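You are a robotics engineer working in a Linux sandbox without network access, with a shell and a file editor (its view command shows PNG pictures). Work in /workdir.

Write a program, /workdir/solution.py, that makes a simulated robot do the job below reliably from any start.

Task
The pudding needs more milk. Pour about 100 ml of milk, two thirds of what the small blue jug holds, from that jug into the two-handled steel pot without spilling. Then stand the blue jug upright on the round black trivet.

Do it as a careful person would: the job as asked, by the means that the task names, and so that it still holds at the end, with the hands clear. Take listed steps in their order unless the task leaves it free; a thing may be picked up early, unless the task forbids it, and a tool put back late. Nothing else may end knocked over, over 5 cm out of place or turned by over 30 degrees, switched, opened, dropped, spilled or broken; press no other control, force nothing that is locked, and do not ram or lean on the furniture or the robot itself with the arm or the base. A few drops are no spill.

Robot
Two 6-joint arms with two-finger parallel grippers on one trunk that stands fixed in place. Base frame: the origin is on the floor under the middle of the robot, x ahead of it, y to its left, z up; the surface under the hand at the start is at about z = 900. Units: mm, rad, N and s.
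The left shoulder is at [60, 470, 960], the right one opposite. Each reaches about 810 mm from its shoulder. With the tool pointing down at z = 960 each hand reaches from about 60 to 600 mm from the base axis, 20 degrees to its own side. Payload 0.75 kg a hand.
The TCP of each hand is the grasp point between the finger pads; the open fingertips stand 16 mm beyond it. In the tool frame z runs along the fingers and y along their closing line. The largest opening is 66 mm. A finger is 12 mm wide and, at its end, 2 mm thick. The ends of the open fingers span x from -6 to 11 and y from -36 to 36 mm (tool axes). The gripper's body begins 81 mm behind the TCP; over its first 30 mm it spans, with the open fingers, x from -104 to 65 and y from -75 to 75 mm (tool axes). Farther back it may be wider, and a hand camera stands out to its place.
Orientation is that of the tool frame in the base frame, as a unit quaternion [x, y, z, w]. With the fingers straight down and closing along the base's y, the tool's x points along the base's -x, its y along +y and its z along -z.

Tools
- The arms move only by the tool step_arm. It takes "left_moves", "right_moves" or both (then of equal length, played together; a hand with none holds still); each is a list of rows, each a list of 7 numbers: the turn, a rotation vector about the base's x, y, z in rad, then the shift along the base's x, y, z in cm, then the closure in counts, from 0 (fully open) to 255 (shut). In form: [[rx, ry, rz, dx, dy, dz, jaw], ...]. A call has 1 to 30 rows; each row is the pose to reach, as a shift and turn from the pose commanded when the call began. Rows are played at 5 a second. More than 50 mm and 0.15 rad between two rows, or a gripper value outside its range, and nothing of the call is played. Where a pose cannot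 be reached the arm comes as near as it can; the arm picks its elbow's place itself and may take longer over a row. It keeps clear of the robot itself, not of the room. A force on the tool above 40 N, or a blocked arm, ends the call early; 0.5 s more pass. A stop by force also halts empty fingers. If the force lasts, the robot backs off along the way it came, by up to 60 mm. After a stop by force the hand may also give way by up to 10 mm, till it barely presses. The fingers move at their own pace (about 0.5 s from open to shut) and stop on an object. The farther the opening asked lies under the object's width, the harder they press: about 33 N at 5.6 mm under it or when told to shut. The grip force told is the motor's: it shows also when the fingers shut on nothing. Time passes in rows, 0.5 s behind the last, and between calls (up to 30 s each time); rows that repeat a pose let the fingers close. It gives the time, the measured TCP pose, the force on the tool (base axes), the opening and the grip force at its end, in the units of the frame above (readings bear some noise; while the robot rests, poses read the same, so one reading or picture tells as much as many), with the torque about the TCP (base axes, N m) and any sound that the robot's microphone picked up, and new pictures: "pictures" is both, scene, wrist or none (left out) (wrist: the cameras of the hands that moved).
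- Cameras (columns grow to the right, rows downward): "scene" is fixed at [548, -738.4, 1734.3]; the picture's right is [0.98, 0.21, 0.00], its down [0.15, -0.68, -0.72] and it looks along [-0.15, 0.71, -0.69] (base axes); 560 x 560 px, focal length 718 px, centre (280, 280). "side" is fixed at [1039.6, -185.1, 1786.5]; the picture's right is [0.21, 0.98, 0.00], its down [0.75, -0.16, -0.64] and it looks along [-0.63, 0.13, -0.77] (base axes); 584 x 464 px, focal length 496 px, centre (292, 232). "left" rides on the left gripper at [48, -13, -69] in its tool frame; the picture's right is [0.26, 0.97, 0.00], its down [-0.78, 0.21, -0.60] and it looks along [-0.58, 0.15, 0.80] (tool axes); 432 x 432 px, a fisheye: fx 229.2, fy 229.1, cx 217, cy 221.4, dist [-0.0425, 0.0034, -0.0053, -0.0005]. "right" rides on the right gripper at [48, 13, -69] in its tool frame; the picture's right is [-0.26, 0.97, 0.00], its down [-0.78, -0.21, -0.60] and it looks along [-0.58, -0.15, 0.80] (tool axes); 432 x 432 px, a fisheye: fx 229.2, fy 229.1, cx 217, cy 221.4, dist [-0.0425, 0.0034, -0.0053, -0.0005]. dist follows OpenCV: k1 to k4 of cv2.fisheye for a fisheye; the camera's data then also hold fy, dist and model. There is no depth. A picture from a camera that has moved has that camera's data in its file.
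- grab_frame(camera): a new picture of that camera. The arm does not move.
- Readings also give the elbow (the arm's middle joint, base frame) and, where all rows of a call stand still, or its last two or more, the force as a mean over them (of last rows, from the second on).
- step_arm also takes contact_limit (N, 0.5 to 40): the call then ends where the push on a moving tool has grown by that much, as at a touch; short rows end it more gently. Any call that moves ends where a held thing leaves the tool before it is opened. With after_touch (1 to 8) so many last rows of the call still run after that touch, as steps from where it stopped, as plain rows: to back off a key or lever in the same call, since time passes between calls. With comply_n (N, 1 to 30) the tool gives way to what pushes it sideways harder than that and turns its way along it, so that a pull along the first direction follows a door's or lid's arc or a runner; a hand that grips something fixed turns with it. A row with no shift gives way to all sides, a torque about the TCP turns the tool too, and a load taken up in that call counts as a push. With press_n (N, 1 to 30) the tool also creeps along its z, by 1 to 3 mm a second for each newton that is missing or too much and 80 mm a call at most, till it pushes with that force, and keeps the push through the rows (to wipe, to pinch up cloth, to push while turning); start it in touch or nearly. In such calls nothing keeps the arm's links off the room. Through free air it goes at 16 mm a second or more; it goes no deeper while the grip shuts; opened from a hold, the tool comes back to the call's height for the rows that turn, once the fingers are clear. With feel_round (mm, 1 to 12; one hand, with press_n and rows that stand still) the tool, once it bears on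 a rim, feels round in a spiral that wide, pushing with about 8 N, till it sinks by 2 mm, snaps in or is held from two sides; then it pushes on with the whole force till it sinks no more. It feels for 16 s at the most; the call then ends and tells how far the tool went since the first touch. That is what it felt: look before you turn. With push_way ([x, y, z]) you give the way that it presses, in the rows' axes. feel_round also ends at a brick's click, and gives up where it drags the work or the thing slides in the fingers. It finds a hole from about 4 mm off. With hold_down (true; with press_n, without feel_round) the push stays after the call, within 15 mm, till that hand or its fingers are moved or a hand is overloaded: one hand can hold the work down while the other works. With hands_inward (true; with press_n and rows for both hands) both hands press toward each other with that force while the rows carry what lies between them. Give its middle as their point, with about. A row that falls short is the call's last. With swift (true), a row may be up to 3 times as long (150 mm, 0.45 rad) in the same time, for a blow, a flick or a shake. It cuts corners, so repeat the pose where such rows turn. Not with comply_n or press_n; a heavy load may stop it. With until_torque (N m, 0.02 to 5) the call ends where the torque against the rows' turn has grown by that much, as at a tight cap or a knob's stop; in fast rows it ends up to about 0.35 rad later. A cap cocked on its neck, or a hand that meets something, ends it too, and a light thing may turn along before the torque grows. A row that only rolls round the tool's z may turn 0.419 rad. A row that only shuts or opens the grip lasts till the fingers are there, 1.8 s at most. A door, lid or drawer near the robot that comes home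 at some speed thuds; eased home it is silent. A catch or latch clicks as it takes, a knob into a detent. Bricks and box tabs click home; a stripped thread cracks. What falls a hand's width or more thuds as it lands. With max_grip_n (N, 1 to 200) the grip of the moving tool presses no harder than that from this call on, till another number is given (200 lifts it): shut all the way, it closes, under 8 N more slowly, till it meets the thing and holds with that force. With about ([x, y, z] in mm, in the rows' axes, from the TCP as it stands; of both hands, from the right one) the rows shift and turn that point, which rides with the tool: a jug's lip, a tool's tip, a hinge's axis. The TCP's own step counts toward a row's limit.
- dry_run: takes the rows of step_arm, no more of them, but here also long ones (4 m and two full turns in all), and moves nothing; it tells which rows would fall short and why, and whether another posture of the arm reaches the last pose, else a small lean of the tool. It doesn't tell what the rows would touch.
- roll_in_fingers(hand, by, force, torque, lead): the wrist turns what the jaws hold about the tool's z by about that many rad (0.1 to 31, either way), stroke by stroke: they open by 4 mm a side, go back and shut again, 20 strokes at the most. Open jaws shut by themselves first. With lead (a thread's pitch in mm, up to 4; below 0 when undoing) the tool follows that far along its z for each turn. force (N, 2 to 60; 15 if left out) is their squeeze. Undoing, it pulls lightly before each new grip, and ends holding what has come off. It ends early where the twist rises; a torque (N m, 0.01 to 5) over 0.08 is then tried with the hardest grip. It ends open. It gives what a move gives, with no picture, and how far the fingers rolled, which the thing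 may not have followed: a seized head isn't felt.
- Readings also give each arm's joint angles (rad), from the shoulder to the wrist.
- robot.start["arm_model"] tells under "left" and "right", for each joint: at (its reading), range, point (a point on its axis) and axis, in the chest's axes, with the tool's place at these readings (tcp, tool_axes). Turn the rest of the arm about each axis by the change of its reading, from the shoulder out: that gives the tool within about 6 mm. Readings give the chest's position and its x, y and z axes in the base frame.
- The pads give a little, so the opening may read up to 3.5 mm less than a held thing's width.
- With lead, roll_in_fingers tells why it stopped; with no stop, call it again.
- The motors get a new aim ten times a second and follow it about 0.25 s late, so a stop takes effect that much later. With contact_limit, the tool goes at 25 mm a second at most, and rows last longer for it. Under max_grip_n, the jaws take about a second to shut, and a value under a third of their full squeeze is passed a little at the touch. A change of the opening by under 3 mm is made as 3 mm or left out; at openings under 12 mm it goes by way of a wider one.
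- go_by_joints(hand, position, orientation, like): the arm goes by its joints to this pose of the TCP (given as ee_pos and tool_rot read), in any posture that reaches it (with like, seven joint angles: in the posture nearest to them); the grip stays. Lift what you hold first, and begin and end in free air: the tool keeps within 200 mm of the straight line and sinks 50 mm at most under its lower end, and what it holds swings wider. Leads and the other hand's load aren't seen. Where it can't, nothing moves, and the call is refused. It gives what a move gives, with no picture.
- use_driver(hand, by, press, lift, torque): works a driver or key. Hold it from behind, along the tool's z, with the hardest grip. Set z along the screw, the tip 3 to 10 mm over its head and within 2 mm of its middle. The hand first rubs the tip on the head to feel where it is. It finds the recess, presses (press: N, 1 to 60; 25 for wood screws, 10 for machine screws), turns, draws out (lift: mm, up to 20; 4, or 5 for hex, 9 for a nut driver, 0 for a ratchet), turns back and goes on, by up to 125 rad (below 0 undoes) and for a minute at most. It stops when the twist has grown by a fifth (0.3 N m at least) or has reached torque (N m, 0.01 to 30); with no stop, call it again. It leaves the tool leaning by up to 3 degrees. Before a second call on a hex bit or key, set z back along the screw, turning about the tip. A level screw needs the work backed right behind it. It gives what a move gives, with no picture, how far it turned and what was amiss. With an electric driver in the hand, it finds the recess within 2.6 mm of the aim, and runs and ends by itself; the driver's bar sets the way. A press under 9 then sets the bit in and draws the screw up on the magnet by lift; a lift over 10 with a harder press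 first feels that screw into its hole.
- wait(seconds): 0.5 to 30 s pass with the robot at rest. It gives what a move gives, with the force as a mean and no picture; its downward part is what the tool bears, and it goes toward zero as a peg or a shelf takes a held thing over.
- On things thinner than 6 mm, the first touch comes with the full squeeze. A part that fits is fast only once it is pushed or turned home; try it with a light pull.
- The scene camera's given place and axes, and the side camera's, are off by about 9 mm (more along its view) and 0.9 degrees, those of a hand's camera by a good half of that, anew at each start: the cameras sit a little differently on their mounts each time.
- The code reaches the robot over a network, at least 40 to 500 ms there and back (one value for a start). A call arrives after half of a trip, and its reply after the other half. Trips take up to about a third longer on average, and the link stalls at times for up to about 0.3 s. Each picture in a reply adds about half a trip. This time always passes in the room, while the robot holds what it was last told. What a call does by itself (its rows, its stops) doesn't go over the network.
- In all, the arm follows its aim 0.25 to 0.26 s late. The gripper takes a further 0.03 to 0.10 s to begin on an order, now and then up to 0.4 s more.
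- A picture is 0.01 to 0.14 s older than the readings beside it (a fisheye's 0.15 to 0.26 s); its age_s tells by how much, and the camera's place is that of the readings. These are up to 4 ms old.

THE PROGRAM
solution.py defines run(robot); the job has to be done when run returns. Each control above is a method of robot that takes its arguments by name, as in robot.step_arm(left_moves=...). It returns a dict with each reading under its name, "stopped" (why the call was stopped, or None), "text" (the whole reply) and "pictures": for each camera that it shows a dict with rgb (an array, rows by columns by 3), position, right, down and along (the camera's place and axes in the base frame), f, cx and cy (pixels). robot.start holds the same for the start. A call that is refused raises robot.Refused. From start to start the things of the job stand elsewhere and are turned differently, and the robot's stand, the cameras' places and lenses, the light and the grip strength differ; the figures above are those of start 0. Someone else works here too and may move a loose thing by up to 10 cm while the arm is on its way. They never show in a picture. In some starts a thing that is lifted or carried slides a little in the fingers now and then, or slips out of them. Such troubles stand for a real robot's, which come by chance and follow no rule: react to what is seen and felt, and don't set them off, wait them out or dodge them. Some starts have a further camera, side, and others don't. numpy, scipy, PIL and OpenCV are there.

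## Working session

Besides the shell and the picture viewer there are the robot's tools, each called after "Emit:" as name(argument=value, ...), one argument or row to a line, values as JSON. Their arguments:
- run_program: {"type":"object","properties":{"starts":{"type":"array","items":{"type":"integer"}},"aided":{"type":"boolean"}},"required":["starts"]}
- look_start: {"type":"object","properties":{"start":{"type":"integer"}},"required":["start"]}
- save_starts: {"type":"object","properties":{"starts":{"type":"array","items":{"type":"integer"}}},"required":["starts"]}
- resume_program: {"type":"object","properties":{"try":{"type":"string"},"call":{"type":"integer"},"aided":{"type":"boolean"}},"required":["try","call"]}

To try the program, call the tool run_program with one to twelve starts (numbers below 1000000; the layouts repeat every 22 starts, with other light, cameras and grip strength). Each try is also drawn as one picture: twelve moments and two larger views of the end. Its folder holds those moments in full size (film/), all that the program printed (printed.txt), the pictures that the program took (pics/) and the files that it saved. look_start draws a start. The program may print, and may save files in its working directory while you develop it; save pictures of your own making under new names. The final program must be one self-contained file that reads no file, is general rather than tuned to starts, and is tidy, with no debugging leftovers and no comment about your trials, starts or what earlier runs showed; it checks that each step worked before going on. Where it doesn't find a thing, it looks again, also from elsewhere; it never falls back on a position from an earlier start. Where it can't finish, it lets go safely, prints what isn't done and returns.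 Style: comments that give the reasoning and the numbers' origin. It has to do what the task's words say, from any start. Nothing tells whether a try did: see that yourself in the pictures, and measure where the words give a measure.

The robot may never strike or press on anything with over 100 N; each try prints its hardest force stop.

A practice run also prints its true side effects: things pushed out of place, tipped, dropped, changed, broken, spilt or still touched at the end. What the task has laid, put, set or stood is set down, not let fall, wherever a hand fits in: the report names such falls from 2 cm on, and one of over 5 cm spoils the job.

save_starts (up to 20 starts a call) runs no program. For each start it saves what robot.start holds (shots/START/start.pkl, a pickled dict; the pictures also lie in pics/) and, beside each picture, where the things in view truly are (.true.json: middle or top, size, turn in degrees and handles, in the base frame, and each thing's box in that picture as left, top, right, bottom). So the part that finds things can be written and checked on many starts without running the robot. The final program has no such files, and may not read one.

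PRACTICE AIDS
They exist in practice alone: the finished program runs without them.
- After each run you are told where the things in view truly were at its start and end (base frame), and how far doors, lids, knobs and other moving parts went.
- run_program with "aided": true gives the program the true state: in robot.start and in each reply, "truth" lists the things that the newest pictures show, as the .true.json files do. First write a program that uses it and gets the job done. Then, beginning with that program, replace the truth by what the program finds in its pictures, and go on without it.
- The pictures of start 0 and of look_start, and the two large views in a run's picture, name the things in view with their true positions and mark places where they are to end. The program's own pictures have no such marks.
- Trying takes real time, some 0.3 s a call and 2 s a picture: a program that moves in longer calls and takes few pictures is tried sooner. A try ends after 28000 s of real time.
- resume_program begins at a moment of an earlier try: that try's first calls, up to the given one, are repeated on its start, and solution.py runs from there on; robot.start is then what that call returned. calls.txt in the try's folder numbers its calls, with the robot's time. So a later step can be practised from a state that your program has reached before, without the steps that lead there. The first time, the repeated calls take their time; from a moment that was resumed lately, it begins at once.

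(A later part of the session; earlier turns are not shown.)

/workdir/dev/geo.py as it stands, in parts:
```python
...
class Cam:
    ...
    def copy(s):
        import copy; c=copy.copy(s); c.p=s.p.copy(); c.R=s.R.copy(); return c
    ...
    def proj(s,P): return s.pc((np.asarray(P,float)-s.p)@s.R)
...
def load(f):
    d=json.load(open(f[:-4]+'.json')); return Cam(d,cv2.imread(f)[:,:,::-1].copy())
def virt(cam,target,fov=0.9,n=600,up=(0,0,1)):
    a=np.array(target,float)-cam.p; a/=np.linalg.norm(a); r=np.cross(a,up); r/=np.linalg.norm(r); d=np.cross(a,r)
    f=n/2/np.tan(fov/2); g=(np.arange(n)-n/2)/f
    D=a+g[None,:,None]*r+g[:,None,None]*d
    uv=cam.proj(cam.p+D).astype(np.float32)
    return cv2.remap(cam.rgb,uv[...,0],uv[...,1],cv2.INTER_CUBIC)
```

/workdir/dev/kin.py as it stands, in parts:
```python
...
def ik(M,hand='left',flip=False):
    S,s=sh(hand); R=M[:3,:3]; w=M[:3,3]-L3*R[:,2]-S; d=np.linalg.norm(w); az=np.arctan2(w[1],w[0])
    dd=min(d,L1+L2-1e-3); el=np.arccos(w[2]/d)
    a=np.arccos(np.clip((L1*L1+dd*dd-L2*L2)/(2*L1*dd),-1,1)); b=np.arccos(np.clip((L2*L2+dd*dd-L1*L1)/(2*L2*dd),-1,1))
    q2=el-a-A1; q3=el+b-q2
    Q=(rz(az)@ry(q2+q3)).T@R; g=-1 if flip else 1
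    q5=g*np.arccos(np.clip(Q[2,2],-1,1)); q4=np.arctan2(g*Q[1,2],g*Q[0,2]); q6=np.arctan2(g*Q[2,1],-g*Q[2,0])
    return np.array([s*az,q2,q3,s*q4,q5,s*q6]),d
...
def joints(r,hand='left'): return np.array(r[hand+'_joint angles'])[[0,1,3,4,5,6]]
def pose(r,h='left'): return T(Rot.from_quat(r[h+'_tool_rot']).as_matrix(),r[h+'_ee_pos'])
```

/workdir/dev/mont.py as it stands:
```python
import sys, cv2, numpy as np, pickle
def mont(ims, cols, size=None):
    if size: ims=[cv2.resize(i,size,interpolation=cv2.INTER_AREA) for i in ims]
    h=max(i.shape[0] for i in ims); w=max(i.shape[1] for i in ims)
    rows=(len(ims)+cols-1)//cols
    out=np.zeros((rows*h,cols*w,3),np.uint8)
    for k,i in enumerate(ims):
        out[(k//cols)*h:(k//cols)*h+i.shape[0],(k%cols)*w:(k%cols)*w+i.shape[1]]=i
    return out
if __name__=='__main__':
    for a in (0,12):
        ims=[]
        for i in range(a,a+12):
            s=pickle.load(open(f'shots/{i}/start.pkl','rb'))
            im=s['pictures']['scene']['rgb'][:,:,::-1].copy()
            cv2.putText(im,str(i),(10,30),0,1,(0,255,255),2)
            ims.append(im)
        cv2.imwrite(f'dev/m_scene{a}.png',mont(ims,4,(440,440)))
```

Emit:
run_program(
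  starts=[2,8,11,14,18,21],
  aided=true,
)

```text
start 2: the program ran to its end; ended at 54 s after 25 calls; force stops 1, the hardest at 40 N; side effects: none; picture: runs/006_start2/film.png
truly, at the start (base frame, mm): milk jug middle [345.0, -11.0, 950.0], turned 92.0 degrees; steel pot middle [530.0, -120.0, 951.0], turned -90.0 degrees; trivet top [561.0, 206.0, 918.0], turned 91.0 degrees; ramekin middle [597.0, -445.0, 932.0], turned -90.0 degrees; ramekin middle [597.0, -575.0, 932.0], turned -53.0 degrees; front right knob middle [643.0, 517.0, 921.0], turned to 0.0 degrees (shut 0.0, open 160.0); oven temperature dial middle [535.0, 431.0, 808.0], turned to 0.0 degrees (shut 0.0, open 260.0); back right knob middle [643.0, 570.0, 921.0], turned to 0.0 degrees (shut 0.0, open 160.0); back left knob middle [643.0, 623.0, 921.0], turned to 0.0 degrees (shut 0.0, open 160.0); ramekin middle [597.0, -705.0, 932.0], turned -16.0 degrees; trivet middle [561.0, 206.0, 909.0], turned 91.0 degrees
truly, at the end (base frame, mm): milk jug middle [345.0, -11.0, 950.0], turned 92.0 degrees; steel pot middle [530.0, -120.0, 951.0], turned -90.0 degrees; trivet top [561.0, 206.0, 918.0], turned 91.0 degrees; trivet middle [561.0, 206.0, 909.0], turned 91.0 degrees
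truly, parts that move: front right knob turns from 0 (shut) to 160 (open) degrees: 0 at the start, 0 to 0 on the way, 0 at the end; oven temperature dial turns from 0 (shut) to 260 (open) degrees: 0 at the start, 0 to 0 on the way, 0 at the end; back right knob turns from 0 (shut) to 160 (open) degrees: 0 at the start, 0 to 0 on the way, 0 at the end; back left knob turns from 0 (shut) to 160 (open) degrees: 0 at the start, 0 to 0 on the way, 0 at the end; top baking drawer unit drawer slides from 0 (shut) to 470 (open) mm: 0 at the start, 0 to 0 on the way, 0 at the end; kitchen scale tare button slides from 0 (shut) to 2 (open) mm: -0 at the start, -0 to -0 on the way, -0 at the end; second baking drawer unit drawer slides from 0 (shut) to 470 (open) mm: 0 at the start, 0 to 0 on the way, 0 at the end

start 8: the program ran to its end; ended at 58 s after 25 calls; force stops 0; side effects: none; picture: runs/006_start8/film.png
truly, at the start (base frame, mm): milk jug middle [295.0, -27.0, 950.0], turned 177.0 degrees; steel pot middle [530.0, -120.0, 951.0], turned -90.0 degrees; trivet top [550.0, 195.0, 918.0], turned 18.0 degrees; ramekin middle [597.0, -445.0, 932.0], turned -90.0 degrees; ramekin middle [597.0, -575.0, 932.0], turned -53.0 degrees; front right knob middle [643.0, 517.0, 921.0], turned to 0.0 degrees (shut 0.0, open 160.0); oven temperature dial middle [535.0, 431.0, 808.0], turned to 0.0 degrees (shut 0.0, open 260.0); back right knob middle [643.0, 570.0, 921.0], turned to 0.0 degrees (shut 0.0, open 160.0); ramekin middle [597.0, -705.0, 932.0], turned -16.0 degrees; back left knob middle [643.0, 623.0, 921.0], turned to 0.0 degrees (shut 0.0, open 160.0); trivet middle [550.0, 195.0, 909.0], turned 18.0 degrees; wooden tray middle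 [662.0, -575.0, 931.0], turned -90.0 degrees
truly, at the end (base frame, mm): milk jug middle [295.0, -27.0, 950.0], turned 177.0 degrees; steel pot middle [530.0, -120.0, 951.0], turned -90.0 degrees; trivet top [550.0, 195.0, 918.0], turned 18.0 degrees; trivet middle [550.0, 195.0, 909.0], turned 18.0 degrees; top baking drawer unit drawer middle [479.0, -22.0, 779.0], slid to 0.0 (shut 0.0, open 470.0)
truly, parts that move: front right knob turns from 0 (shut) to 160 (open) degrees: 0 at the start, 0 to 0 on the way, 0 at the end; oven temperature dial turns from 0 (shut) to 260 (open) degrees: 0 at the start, 0 to 0 on the way, 0 at the end; back right knob turns from 0 (shut) to 160 (open) degrees: 0 at the start, 0 to 0 on the way, 0 at the end; back left knob turns from 0 (shut) to 160 (open) degrees: 0 at the start, 0 to 0 on the way, 0 at the end; top baking drawer unit drawer slides from 0 (shut) to 470 (open) mm: 0 at the start, 0 to 0 on the way, 0 at the end; second baking drawer unit drawer slides from 0 (shut) to 470 (open) mm: 0 at the start, 0 to 0 on the way, 0 at the end; kitchen scale tare button slides from 0 (shut) to 2 (open) mm: -0 at the start, -0 to -0 on the way, -0 at the end

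start 11: the program ran to its end; ended at 64 s after 25 calls; force stops 0; side effects: none; picture: runs/006_start11/film.png
truly, at the start (base frame, mm): milk jug middle [299.0, 29.0, 950.0], turned -82.0 degrees; steel pot middle [528.0, -118.0, 951.0], turned 95.0 degrees; trivet top [544.0, 201.0, 918.0], turned -12.0 degrees; ramekin middle [597.0, -525.0, 932.0], turned -53.0 degrees; ramekin middle [597.0, -395.0, 932.0], turned -90.0 degrees; ramekin middle [597.0, -655.0, 932.0], turned -16.0 degrees; oven temperature dial middle [535.0, 481.0, 808.0], turned to 0.0 degrees (shut 0.0, open 260.0); front right knob middle [643.0, 567.0, 921.0], turned to 0.0 degrees (shut 0.0, open 160.0); trivet middle [544.0, 201.0, 909.0], turned -12.0 degrees; wooden tray middle [662.0, -525.0, 931.0], turned -90.0 degrees; back right knob middle [643.0, 620.0, 921.0], turned to 0.0 degrees (shut 0.0, open 160.0)
truly, at the end (base frame, mm): milk jug middle [299.0, 29.0, 950.0], turned -82.0 degrees; steel pot middle [528.0, -118.0, 951.0], turned 95.0 degrees; trivet top [544.0, 201.0, 918.0], turned -12.0 degrees; trivet middle [544.0, 201.0, 909.0], turned -12.0 degrees; top baking drawer unit drawer middle [479.0, 28.0, 779.0], slid to 0.0 (shut 0.0, open 470.0); kitchen scale tare button middle [701.0, -163.0, 919.0], slid to -0.0 (shut 0.0, open 2.0)
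truly, parts that move: oven temperature dial turns from 0 (shut) to 260 (open) degrees: 0 at the start, 0 to 0 on the way, 0 at the end; front right knob turns from 0 (shut) to 160 (open) degrees: 0 at the start, 0 to 0 on the way, 0 at the end; back right knob turns from 0 (shut) to 160 (open) degrees: 0 at the start, 0 to 0 on the way, 0 at the end; top baking drawer unit drawer slides from 0 (shut) to 470 (open) mm: 0 at the start, 0 to 0 on the way, 0 at the end; second baking drawer unit drawer slides from 0 (shut) to 470 (open) mm: 0 at the start, 0 to 0 on the way, 0 at the end; kitchen scale tare button slides from 0 (shut) to 2 (open) mm: -0 at the start, -0 to -0 on the way, -0 at the end

start 14: the program ran to its end; ended at 54 s after 25 calls; force stops 0; side effects: none; picture: runs/006_start14/film.png
truly, at the start (base frame, mm): milk jug middle [345.0, 129.0, 950.0], turned -84.0 degrees; steel pot middle [530.0, -120.0, 951.0], turned -90.0 degrees; trivet top [556.0, 227.0, 918.0], turned -90.0 degrees; ramekin middle [597.0, -445.0, 932.0], turned -90.0 degrees; ramekin middle [597.0, -575.0, 932.0], turned -53.0 degrees; front right knob middle [643.0, 517.0, 921.0], turned to 0.0 degrees (shut 0.0, open 160.0); oven temperature dial middle [535.0, 431.0, 808.0], turned to 0.0 degrees (shut 0.0, open 260.0); back right knob middle [643.0, 570.0, 921.0], turned to 0.0 degrees (shut 0.0, open 160.0); trivet middle [556.0, 227.0, 909.0], turned -90.0 degrees; back left knob middle [643.0, 623.0, 921.0], turned to 0.0 degrees (shut 0.0, open 160.0); ramekin middle [597.0, -705.0, 932.0], turned -16.0 degrees; wooden tray middle [662.0, -575.0, 931.0], turned -90.0 degrees
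truly, at the end (base frame, mm): milk jug middle [345.0, 129.0, 950.0], turned -84.0 degrees; steel pot middle [530.0, -120.0, 951.0], turned -90.0 degrees; trivet top [556.0, 227.0, 918.0], turned -90.0 degrees; trivet middle [556.0, 227.0, 909.0], turned -90.0 degrees; top baking drawer unit drawer middle [479.0, -22.0, 779.0], slid to 0.0 (shut 0.0, open 470.0)
truly, parts that move: front right knob turns from 0 (shut) to 160 (open) degrees: 0 at the start, 0 to 0 on the way, 0 at the end; oven temperature dial turns from 0 (shut) to 260 (open) degrees: 0 at the start, 0 to 0 on the way, 0 at the end; back right knob turns from 0 (shut) to 160 (open) degrees: 0 at the start, 0 to 0 on the way, 0 at the end; back left knob turns from 0 (shut) to 160 (open) degrees: 0 at the start, 0 to 0 on the way, 0 at the end; top baking drawer unit drawer slides from 0 (shut) to 470 (open) mm: 0 at the start, 0 to 0 on the way, 0 at the end; kitchen scale tare button slides from 0 (shut) to 2 (open) mm: -0 at the start, -0 to -0 on the way, -0 at the end; second baking drawer unit drawer slides from 0 (shut) to 470 (open) mm: 0 at the start, 0 to 0 on the way, 0 at the end

start 18: the program ran to its end; ended at 67 s after 39 calls; force stops 0; side effects: none; picture: runs/006_start18/film.png
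truly, at the start (base frame, mm): milk jug middle [370.0, 75.0, 950.0], turned -128.0 degrees; steel pot middle [580.0, -20.0, 951.0], turned -90.0 degrees; trivet top [657.0, 282.0, 918.0], turned 102.0 degrees; ramekin middle [647.0, -475.0, 932.0], turned -53.0 degrees; ramekin middle [647.0, -345.0, 932.0], turned -90.0 degrees; ramekin middle [647.0, -605.0, 932.0], turned -16.0 degrees
truly, at the end (base frame, mm): milk jug middle [370.0, 75.0, 950.0], turned -128.0 degrees; steel pot middle [580.0, -20.0, 951.0], turned -90.0 degrees; trivet top [657.0, 282.0, 918.0], turned 102.0 degrees; ramekin middle [647.0, -345.0, 932.0], turned -90.0 degrees; kitchen scale tare button middle [751.0, -113.0, 919.0], slid to -0.0 (shut 0.0, open 2.0); ramekin middle [647.0, -475.0, 932.0], turned -53.0 degrees; top baking drawer unit drawer middle [529.0, 78.0, 779.0], slid to 0.0 (shut 0.0, open 470.0); kitchen scale middle [835.0, -55.0, 909.0], turned -88.0 degrees; trivet middle [657.0, 282.0, 909.0], turned 102.0 degrees; wooden tray middle [712.0, -475.0, 931.0], turned -90.0 degrees
truly, parts that move: top baking drawer unit drawer slides from 0 (shut) to 470 (open) mm: 0 at the start, 0 to 0 on the way, 0 at the end; second baking drawer unit drawer slides from 0 (shut) to 470 (open) mm: 0 at the start, 0 to 0 on the way, 0 at the end; oven temperature dial turns from 0 (shut) to 260 (open) degrees: 0 at the start, 0 to 0 on the way, 0 at the end; kitchen scale tare button slides from 0 (shut) to 2 (open) mm: -0 at the start, -0 to -0 on the way, -0 at the end

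start 21: the program ran to its end; ended at 79 s after 39 calls; force stops 0; side effects: none; picture: runs/006_start21/film.png
truly, at the start (base frame, mm): milk jug middle [342.0, 76.0, 950.0], turned -74.0 degrees; steel pot middle [530.0, -70.0, 951.0], turned -90.0 degrees; trivet top [588.0, 245.0, 918.0], turned 24.0 degrees; ramekin middle [597.0, -525.0, 932.0], turned -53.0 degrees; ramekin middle [597.0, -395.0, 932.0], turned -90.0 degrees; ramekin middle [597.0, -655.0, 932.0], turned -16.0 degrees; wooden tray middle [662.0, -525.0, 931.0], turned -90.0 degrees
truly, at the end (base frame, mm): milk jug middle [342.0, 76.0, 950.0], turned -74.0 degrees; steel pot middle [530.0, -70.0, 951.0], turned -90.0 degrees; trivet top [588.0, 245.0, 918.0], turned 24.0 degrees; ramekin middle [597.0, -395.0, 932.0], turned -90.0 degrees; kitchen scale tare button middle [701.0, -163.0, 919.0], slid to -0.0 (shut 0.0, open 2.0); trivet middle [588.0, 245.0, 909.0], turned 24.0 degrees; top baking drawer unit drawer middle [479.0, 28.0, 779.0], slid to 0.0 (shut 0.0, open 470.0); kitchen scale middle [785.0, -105.0, 909.0], turned -88.0 degrees; ramekin middle [597.0, -525.0, 932.0], turned -53.0 degrees; cocoa bowl middle [805.0, 120.0, 924.0], turned -85.0 degrees; ramekin middle [727.0, -395.0, 932.0], turned 21.0 degrees; wooden tray middle [662.0, -525.0, 931.0], turned -90.0 degrees; flour bowl middle [790.0, 235.0, 924.0], turned -84.0 degrees
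truly, parts that move: top baking drawer unit drawer slides from 0 (shut) to 470 (open) mm: 0 at the start, 0 to 0 on the way, 0 at the end; second baking drawer unit drawer slides from 0 (shut) to 470 (open) mm: 0 at the start, 0 to 0 on the way, 0 at the end; oven temperature dial turns from 0 (shut) to 260 (open) degrees: 0 at the start, 0 to 0 on the way, 0 at the end; kitchen scale tare button slides from 0 (shut) to 2 (open) mm: -0 at the start, -0 to -0 on the way, -0 at the end; front right knob turns from 0 (shut) to 160 (open) degrees: 0 at the start, 0 to 0 on the way, 0 at the end
```

```bash
cd /workdir; grep stopped runs/006_start2/log.txt; python3 - <<'E'
import sys; sys.path.insert(0,'/workdir/dev')
from geo import *
from kin import *
from mont import mont
np.set_printoptions(suppress=True,precision=1,linewidth=170)
ims=[]
log=pickle.load(open(f'runs/006_start14/log.pkl','rb'))
for r in log:
    if r.get('tag')=='fingers' and r[r['hand']+'_gripper_width']>60:
        im=(255*(r['pictures'][r['hand']]['rgb'][:,:,::-1]/255.)**0.5).astype('uint8'); ims.append(cv2.resize(im,(560,560)))
    if r.get('tag')=='other':
        c=Cam(r['pictures']['right']); im=virt(c,np.array(r['left_ee_pos'])+[0,0,50],1.3,560)
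        ims.append((255*(im[:,:,::-1]/255.)**0.5).astype('uint8'))
cv2.imwrite('dev/out.png',mont(ims[:6],3))
for st in (18,21):
  log=pickle.load(open(f'runs/006_start{st}/log.pkl','rb'))
  H=[r for r in log if r.get('tag')=='hyst']
  for part in (H[:12],H[12:]):
    e=np.array([ik(r['cmd'])[0]-ik(pose(r))[0] for r in part])*1000; d=np.array([joints(r)-r['qb'] for r in part])*1000
    print(st,joints(part[0]))
    for j in range(6): print('  ',j,'+',e[d[:,j]>3,j],'-',e[d[:,j]<-3,j],'0',e[abs(d[:,j])<=3,j])
E
```

```text
other right t 36.9 err [ 15.18 -18.28 -34.8 ] [-5.1   1.61 -1.76] stopped in row 12 (right hand): the force on the tool passed its limit at 40 N (the readings are from after the stop) (hand on the other arm); the commanded pose is now the measured one [ 0.72  0.24  1.35  0.77  1.19 -1.03] [7.4, 7.3, 4.8] 66.1 0.0
18 [ 0.8 -0.1  1.7  0.1  0.8 -2.4]
   0 + [-0.9  5.3  4.1 -1.3  4.2] - [-3.   0.5 -5.2 -3.5 -4.7] 0 [ 1.6 -1.5]
   1 + [ 0.8 -2.  -0.5  0.4  0.5  0.3] - [-30.6 -29.  -25.3 -27.4 -28.9] 0 [-25.7]
   2 + [18.9 21.5 30.6 19.2 14.8] - [3.2 8.7 9.4 5.3 9.8] 0 [17.6 10.9]
   3 + [ 6.2  4.4  9.  12.2  9.3  5.9  2.9] - [-6.7 -6.7  2.  -3.7 -1.8] 0 []
   4 + [-30.  -36.5 -34.3 -36.3 -33.4] - [-40.5 -49.6 -50.8 -52.8 -45.5 -39.2] 0 [-43.4]
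   5 + [ 0.1 10.4 -1.  -0.1] - [-6.3 -3.8  0.9 -9.9 -3.3 -1.9] 0 [-6.  -0.6]
18 [ 0.9  0.8  0.3 -0.   1.3 -1.7]
   0 + [11.3 11.3  9.6 12.5] - [7.1 5.2 7.7 6.3 6.1 7.1 5.3] 0 [7.6]
   1 + [25.1 33.3 46.3 55.7 39. ] - [ 25.4 -11.2  16.6  -3.8 -17.6] 0 [28.1 48.3]
   2 + [-101.1  -97.4 -109.9  -81.7  -90.5  -88.8 -114.4 -106.7] - [-53.1 -29.5 -59.9 -20.8] 0 []
   3 + [-19.1 -14.7 -15.4 -16.7] - [-20.8 -17.1 -15.4 -17.2 -15.6 -18.2 -19.4 -16.3] 0 []
   4 + [  0.2 -29.1 -11.4  -8.5 -30.5   2.1] - [  3.7  -4.3 -43.3   8.3 -52.7] 0 [2.6]
   5 + [61.7 59.7 57.7 60.7 64.2 66.5] - [55.2 54.5 56.2 58.5 52. ] 0 [63.7]
21 [ 0.8 -0.1  1.7  0.1  0.8 -2.4]
   0 + [2.1 1.2 3.  3.9 1. ] - [-1.2 -1.9 -2.6 -1.7 -1.8] 0 [ 2.7 -1.5]
   1 + [-0.4  2.2  2.2  0.3  1.3  3.3] - [-28.7 -26.6 -29.2 -28.4 -30.8] 0 [-26.5]
   2 + [23.9 20.8 22.8 25.2 23.6] - [14.7 11.   9.5 11.  15.8 16.3] 0 [20.8]
   3 + [17.5  9.1 11.3  5.6 12.3 11.3  9.6] - [ 5.5  1.4  5.6  1.3 13. ] 0 []
   4 + [-43.8 -40.9 -48.4 -46.6 -41.3 -54.4] - [-56.4 -53.9 -53.6 -50.2 -61.8 -50.6] 0 []
   5 + [-1.3  7.1 -1.4 -5.9 -8.5] - [-13.3  -6.1  -6.7  -2.8  -4.2 -10.8 -10.6] 0 []
21 [ 0.8  0.7  0.3 -0.   1.3 -1.7]
   0 + [17.8 13.4 14.3 14.8] - [10.1 12.5 11.6 10.8 13.2  8.1] 0 [8.2 9.5]
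   1 + [74.9 -2.1 39.1 74.9 16.6] - [ 62.7 -15.5  53.8   9.4  23.6   1.6] 0 [69.]
   2 + [-135.7  -77.3 -100.8  -81.  -133.8 -113.3] - [-114.4  -30.1    5.2  -48.1  -54.1  -42. ] 0 []
   3 + [ -6.1 -15.7 -21.6 -18.3] - [-26.8 -13.8 -23.1 -12.6 -22.8 -18.8 -25.  -15. ] 0 []
   4 + [-22.5 -45.2 -39.1 -52.6 -24. ] - [-67.9 -89.5 -28.6 -60.2 -10.4 -65.8] 0 [-7.2]
   5 + [100.6  95.2 102.  100.4 102.1 103.3  99.5] - [87.5 87.3 95.6 96.7 88.4] 0 []
```

View /workdir/dev/out.png

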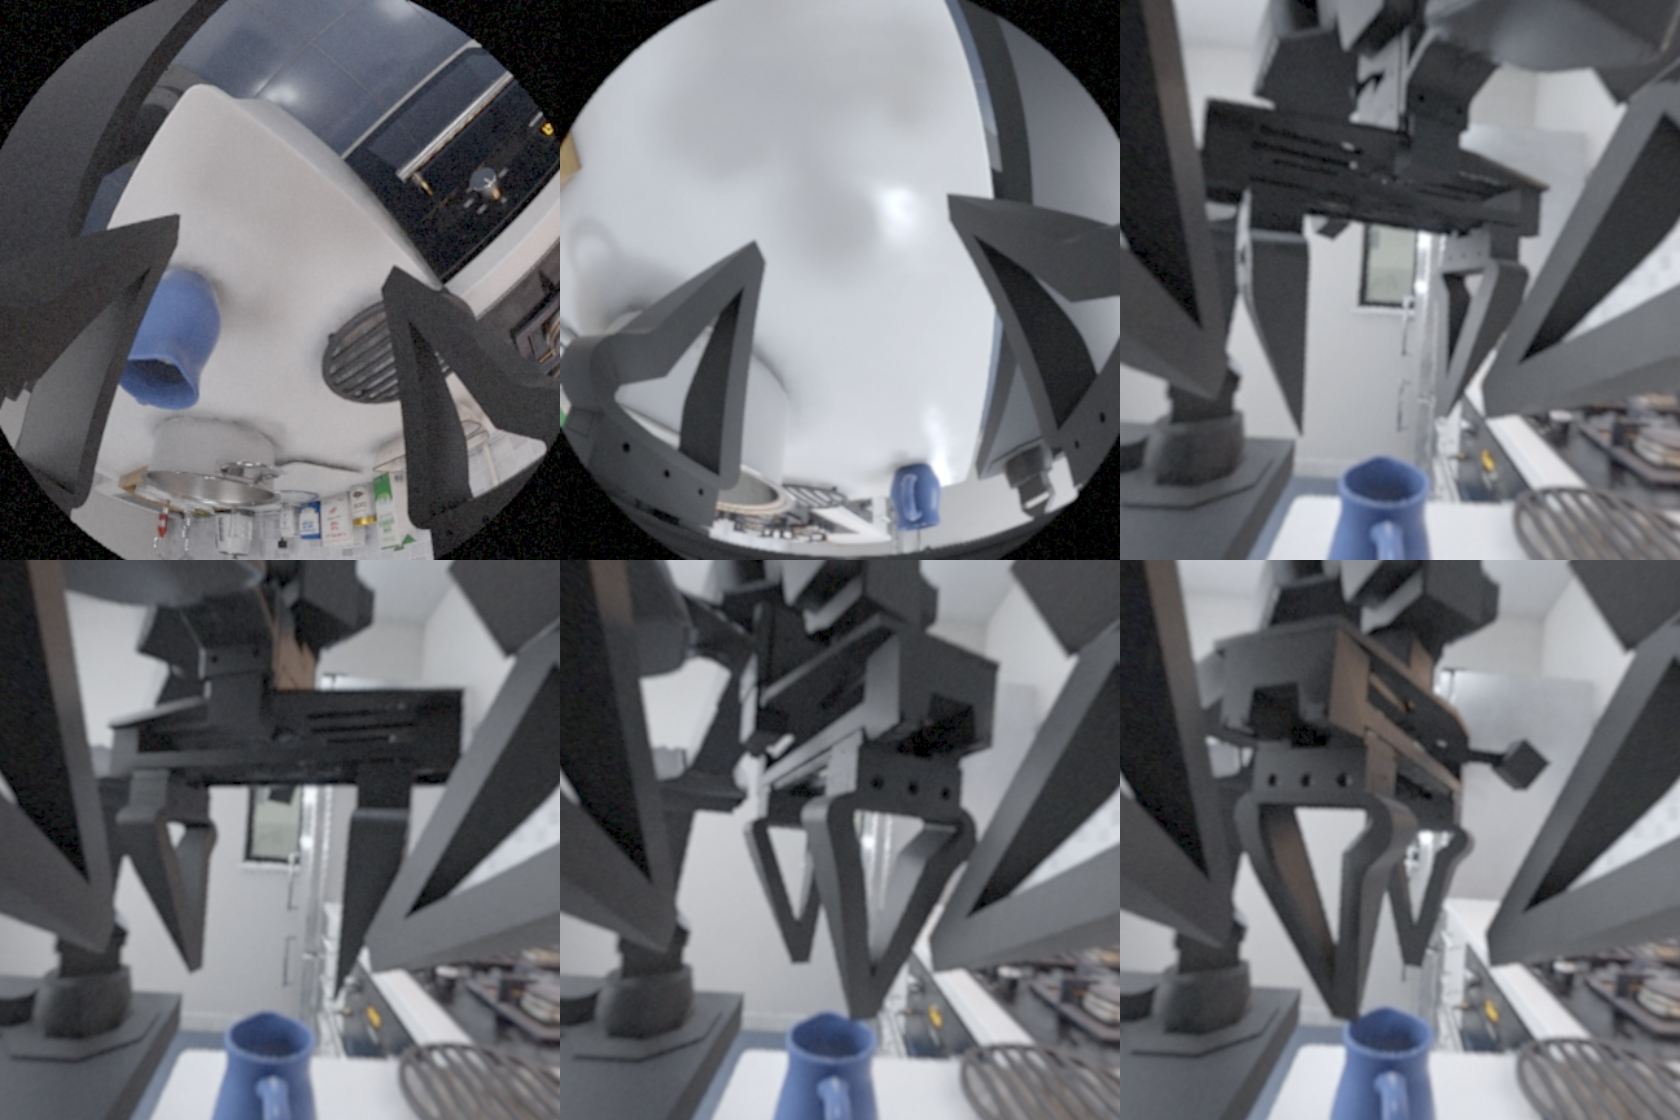

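```bash
cd /workdir; grep left runs/006_start21/log.txt | cut -c1-150 | sed -n '1,12p;21,27p'; python3 - <<'E'
import pickle
log=pickle.load(open(f'/workdir/runs/006_start21/log.pkl','rb'))
for r in log[1:]:
    t=[l for l in r['text'].split('\n') if not any(l.startswith(k) for k in ('time_s','left_','right_','chest','left joints','right joints'))]
    if t: print(r['time_s'],t[:3])
E
```

```text
 left t 2.9 err [  0.47  -2.09 -11.9 ] [ 1.07  1.82 -0.33] None [ 0.93  0.15  1.23  0.02  1.4  -0.01] [8.9, -15.0, 9.2] 65.9 0.0
level left t 4.8 err [-1.41  0.08 -9.1 ] [ 0.82  1.82 -0.36] None [ 0.93  0.04  1.64  0.02  1.1  -0.02] [8.0, -13.6, 5.0] 65.9 0.0
 left t 8.0 err [-0.6  1.2 -5.5] [ 0.01  1.62 -0.53] None [ 0.47 -0.17  1.64  0.01  1.69  0.16] [0.8, -1.3, -6.7] 65.9 0.0
 left t 10.9 err [-1.3  3.9  5.7] [-0.85  0.87  0.39] None [ 0.56 -0.06  1.69  0.01  1.57 -0.64] [1.7, 1.0, 5.9] 65.9 0.0
fingers left t 12.6 err [-1.4  3.8  5.3] [-0.85  0.87  0.39] None [ 0.56 -0.06  1.69  0.01  1.57 -0.64] [-0.9, 0.5, 4.6] 65.9 0.1
fingers left t 14.7 err [-1.5  3.8  4.8] [-0.85  0.88  0.07] None [ 0.56 -0.06  1.69  0.01  1.57 -0.65] [0.1, 0.7, 4.2] 44.0 0.1
fingers left t 16.8 err [-1.4  3.7  4.4] [-0.79  0.97  0.07] None [ 0.56 -0.06  1.7   0.01  1.56 -0.65] [-0.3, 0.4, 4.9] 21.8 0.0
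fingers left t 18.8 err [-1.5  3.4  4. ] [-0.79  0.97  0.07] None [ 0.56 -0.06  1.7   0.01  1.56 -0.65] [-2.0, 0.4, 1.5] 0.0 25.1
 left t 35.8 err [ 1.3  2.3 -9.9] [2.6  2.46 0.47] None [ 0.78 -0.09  1.7   0.01  0.89 -2.42] [8.4, -6.7, 3.3] 65.9 0.1
hyst left t 37.2 err [-2.35  6.25 -1.45] [2.07 1.39 0.34] None [ 0.78 -0.07  1.67  0.09  0.85 -2.43] [-6.7, 8.4, -4.0] 65.9 0.0
hyst left t 38.9 err [ 1.9   0.65 -7.82] [2.22 1.69 0.32] None [ 0.82 -0.1   1.71 -0.08  0.92 -2.42] [11.1, -10.0, 2.6] 65.9 0.0
hyst left t 40.5 err [-4.22  4.98 -1.5 ] [1.81 1.49 0.15] None [ 0.76 -0.09  1.69 -0.    0.81 -2.44] [-10.6, 6.8, -6.0] 65.9 0.1
hyst left t 54.8 err [-3.02  2.68  4.95] [ 1.09  0.87 -0.07] None [ 0.75 -0.11  1.74  0.1   0.81 -2.42] [-0.4, -1.6, 6.2] 65.9 0.1
 left t 58.1 err [-5.28 15.95 -2.86] [ 5.25  0.18 -3.39] None [ 0.8   0.76  0.28  0.04  1.27 -1.83] [-8.5, 9.7, -5.0] 65.9 0.0
hyst left t 59.5 err [ -2.13  12.61 -15.2 ] [ 5.58  1.03 -3.64] None [ 0.85  0.75  0.34 -0.04  1.27 -1.75] [-3.9, 5.3, -6.3] 65.9 0.1
hyst left t 61.2 err [-7.12 14.67  0.38] [ 4.8   0.05 -3.31] None [ 0.85  0.78  0.33 -0.02  1.3  -1.87] [-13.8, 14.1, -6.8] 65.9 0.1
hyst left t 62.9 err [ -1.98   8.08 -24.3 ] [ 6.72  1.28 -3.23] None [ 0.85  0.8   0.23 -0.03  1.29 -1.86] [5.3, -6.8, -1.5] 65.9 0.0
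hyst left t 64.4 err [ -2.7    7.12 -22.68] [ 6.79  1.49 -3.33] None [ 0.83  0.79  0.2  -0.05  1.26 -1.85] [2.5, -3.4, -3.6] 65.9 0.0
hyst left t 66.0 err [-7.02 13.79 -2.31] [ 5.    0.03 -3.76] None [ 0.76  0.78  0.26  0.09  1.3  -1.84] [-8.4, 7.5, -3.5] 65.9 0.1
58.1 ['left hand out of reach, approached as far as the arm can: row 12 (row 12: the arm is stretched; short by 7.0 mm and 0.035 rad)']
```

```bash
cd /workdir; cat > dev/fitfing.py <<'E'
import sys; sys.path.insert(0,'/workdir/dev')
from geo import *
from mont import mont
from scipy.ndimage import map_coordinates
np.set_printoptions(suppress=True,precision=2,linewidth=170)
def nominal(pic,hand):
    c=Cam(pic); y=1 if hand=='left' else -1
    M=np.array([[0.2562*y,0.9666,0],[-0.7755,0.2058*y,-0.597],[-0.5772,0.1527*y,0.8022]]).T
    u,_,vt=np.linalg.svd(M); c.R=u@vt; c.p=np.array([47.8,-12.6*y,-69.8])
    c.g=cv2.GaussianBlur(np.sqrt(c.rgb.astype(np.float32).max(2)+4),(0,0),0.8); c.lin=cv2.GaussianBlur(c.rgb.astype(np.float32).mean(2),(0,0),0.6)
    return c
# lines as (x,dy,z) end points
LN=np.array([[[4.5,2.,15],[22,12,-25]],   # camera-side outer edge
             [[-5,0,14],[-24,0,-45]],     # far inner edge
             [[3.5,0,16],[-3.5,0,16]]],float)
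NS=(14,22,5)
def pts(LN,w):
    X=[];O=[]
    for sy in (1,-1):
        for k,(l,n) in enumerate(zip(LN,NS)):
            t=np.linspace(0,1,n)[:,None]; P=l[0]*(1-t)+l[1]*t; P=P+[0,w/2,0]
            X.append(P*[1,sy,1]); O.append(np.tile((l[1]-l[0])*[1,sy,1],(n,1)))
    return np.concatenate(X),np.concatenate(O)
def norm2(c,X,D,w):
    uv=c.proj(X); t=c.proj(X+0.01*D)-uv; t/=np.linalg.norm(t,axis=1,keepdims=True); n=np.stack([t[:,1],-t[:,0]],1)
    sg=np.concatenate([np.full(m,s*sy) for sy in (1,-1) for m,s in zip(NS,(1,-1,-1))])
    return uv,n*sg[:,None]
def samp(im,q): return map_coordinates(im,[q[...,1],q[...,0]],order=1,mode='nearest')
def moved(c,x):
    c=c.copy(); c.R=Rot.from_rotvec(x[:3]).as_matrix()@c.R; c.p=c.p+x[3:]; return c
def coarse(cs,ws,LN):
    g=np.arange(-12,12.1,1.); G=np.stack(np.meshgrid(g,g,g,indexing='ij'),-1).reshape(-1,3); sc=-0.002*(G**2).sum(1)
    for c,w in zip(cs,ws):
        X,D=pts(LN,w); uv,n=norm2(c,X,D,w); q=c.proj(X[None]-G[:,None])
        a=samp(c.g,q+3*n); b=samp(c.g,q-3*n); sc+=(np.clip(a-b,-1,3)-np.clip(b-9,0,2)).mean(1)
    return G[sc.argmax()],sc.max()/len(cs)
def edge(c,uv,n,L):
    s=np.arange(-L-2,L+2.01,0.5); pr=samp(c.lin,uv[:,None]+s[None,:,None]*n[:,None]); g=pr[:,4:]-pr[:,:-4]; ss=s[2:-2]
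    k=np.argmax(g[:,1:-1],1)+1; i=np.arange(len(k)); a,b,cc=g[i,k-1],g[i,k],g[i,k+1]
    return ss[k]+0.5*np.clip(0.5*(a-cc)/np.minimum(a-2*b+cc,-1e-6),-1,1),b>25
if __name__=='__main__':
    groups={}
    for f in sorted(glob.glob('/workdir/runs/00[56]_start*/log.pkl')):
        st=int(f.split('start')[1].split('/')[0])
        for r in pickle.load(open(f,'rb')):
            if r.get('tag') in('fingers','level') and r[r['hand']+'_gripper_width']>30:
                h=r['hand']; groups.setdefault((st,h),[]).append((nominal(r['pictures'][h],h),r[h+'_gripper_width']))
    for st in range(40):
        s=pickle.load(open(f'/workdir/shots/{st}/start.pkl','rb'))
        for h in ('left','right'):
            if h=='right' or s['left_ee_pos'][1]<400: groups.setdefault((st,h),[]).append((nominal(s['pictures'][h],h),66.))
    keys=list(groups); x=np.zeros((len(keys),6))
    for i,k in enumerate(keys):
        g=[a for a in groups[k] if a[1]>60]; x[i,3:],sc=coarse(*zip(*g),LN)
    for L in (8,8,6,5,4,3,3,2,2,2,2,2):
        nx=LN.size; A=np.zeros((nx+x.size,)*2); b=np.zeros(len(A)); res=[]
        for i,k in enumerate(keys):
            rr=[]
            for c0,w in groups[k]:
                c=moved(c0,x[i]); X,D=pts(LN,w); uv,n=norm2(c,X,D,w); r,ok=edge(c,uv,n,L); J=np.zeros((len(r),len(A)))
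                for j in range(nx): J[:,j]=((c.proj(pts(LN+1e-3*np.eye(nx)[j].reshape(LN.shape),w)[0])-uv)*n).sum(1)/1e-3
                for j in range(6): J[:,nx+6*i+j]=((moved(c,1e-4*np.eye(6)[j]).proj(X)-uv)*n).sum(1)/1e-4
                W=ok/(1+(r/(L/4))**2)**2/0.5**2; A+=J.T@(W[:,None]*J); b+=J.T@(W*r); rr+=list(abs(r[ok]))
            res.append(np.median(rr))
        pr=np.tile([1/0.006**2]*3+[1/3.**2]*3,len(keys)); A+=np.diag(np.r_[np.full(nx,2.),pr]); b[nx:]-=pr*x.ravel()
        d=np.linalg.solve(A,b); LN=LN+d[:nx].reshape(LN.shape); x=x+d[nx:].reshape(-1,6)
        print(L,np.percentile(res,[10,50,90,100]))
    print(LN); print('mean',x.mean(0)*[57,57,57,1,1,1],'std',x.std(0)*[57,57,57,1,1,1],'max',abs(x).max(0)*[57,57,57,1,1,1])
    ims=[]
    for i,k in list(enumerate(keys))[::2][:8]:
        c0,w=[g for g in groups[k] if g[1]>60][-2]; c=moved(c0,x[i]); im=(255*(c.rgb[:,:,::-1]/255.)**0.6).astype('uint8'); im=cv2.resize(im,None,fx=2,fy=2)
        for u in c.proj(pts(LN,w)[0]): cv2.circle(im,tuple(np.round((u+.5)*2-.5).astype(int)),1,(0,0,255),-1)
        ims.append(im[260:760])
    cv2.imwrite('/workdir/dev/out.png',mont(ims[:6],2))
    pickle.dump((LN,dict(zip(keys,x))),open('/workdir/dev/fing.pkl','wb'))
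E
time python3 dev/fitfing.py
```

```text
8 [2.5  3.14 3.61 4.17]
8 [1.27 1.88 2.5  3.98]
6 [0.65 1.06 1.67 2.56]
5 [0.38 0.67 1.28 1.68]
4 [0.27 0.51 0.87 1.72]
3 [0.21 0.35 0.6  1.71]
3 [0.2  0.28 0.5  1.42]
2 [0.13 0.23 0.36 1.01]
2 [0.12 0.17 0.29 0.66]
2 [0.1  0.14 0.27 0.66]
2 [0.09 0.12 0.22 0.76]
2 [0.08 0.1  0.16 0.7 ]
[[[  7.76   3.68  16.43]
  [ 16.17  21.76 -25.45]]

 [[ -5.09   0.7   13.54]
  [-26.     6.47 -43.95]]

 [[  3.44  -0.    20.37]
  [ -3.27   0.1   18.06]]]
mean [-0.11  0.   -0.01  0.    0.86  0.04] std [0.24 0.26 0.24 4.11 3.63 6.29] max [ 0.64  0.68  0.67 10.07 10.41 15.96]
real	0m18.286s
user	0m22.468s
sys	0m0.879s
```

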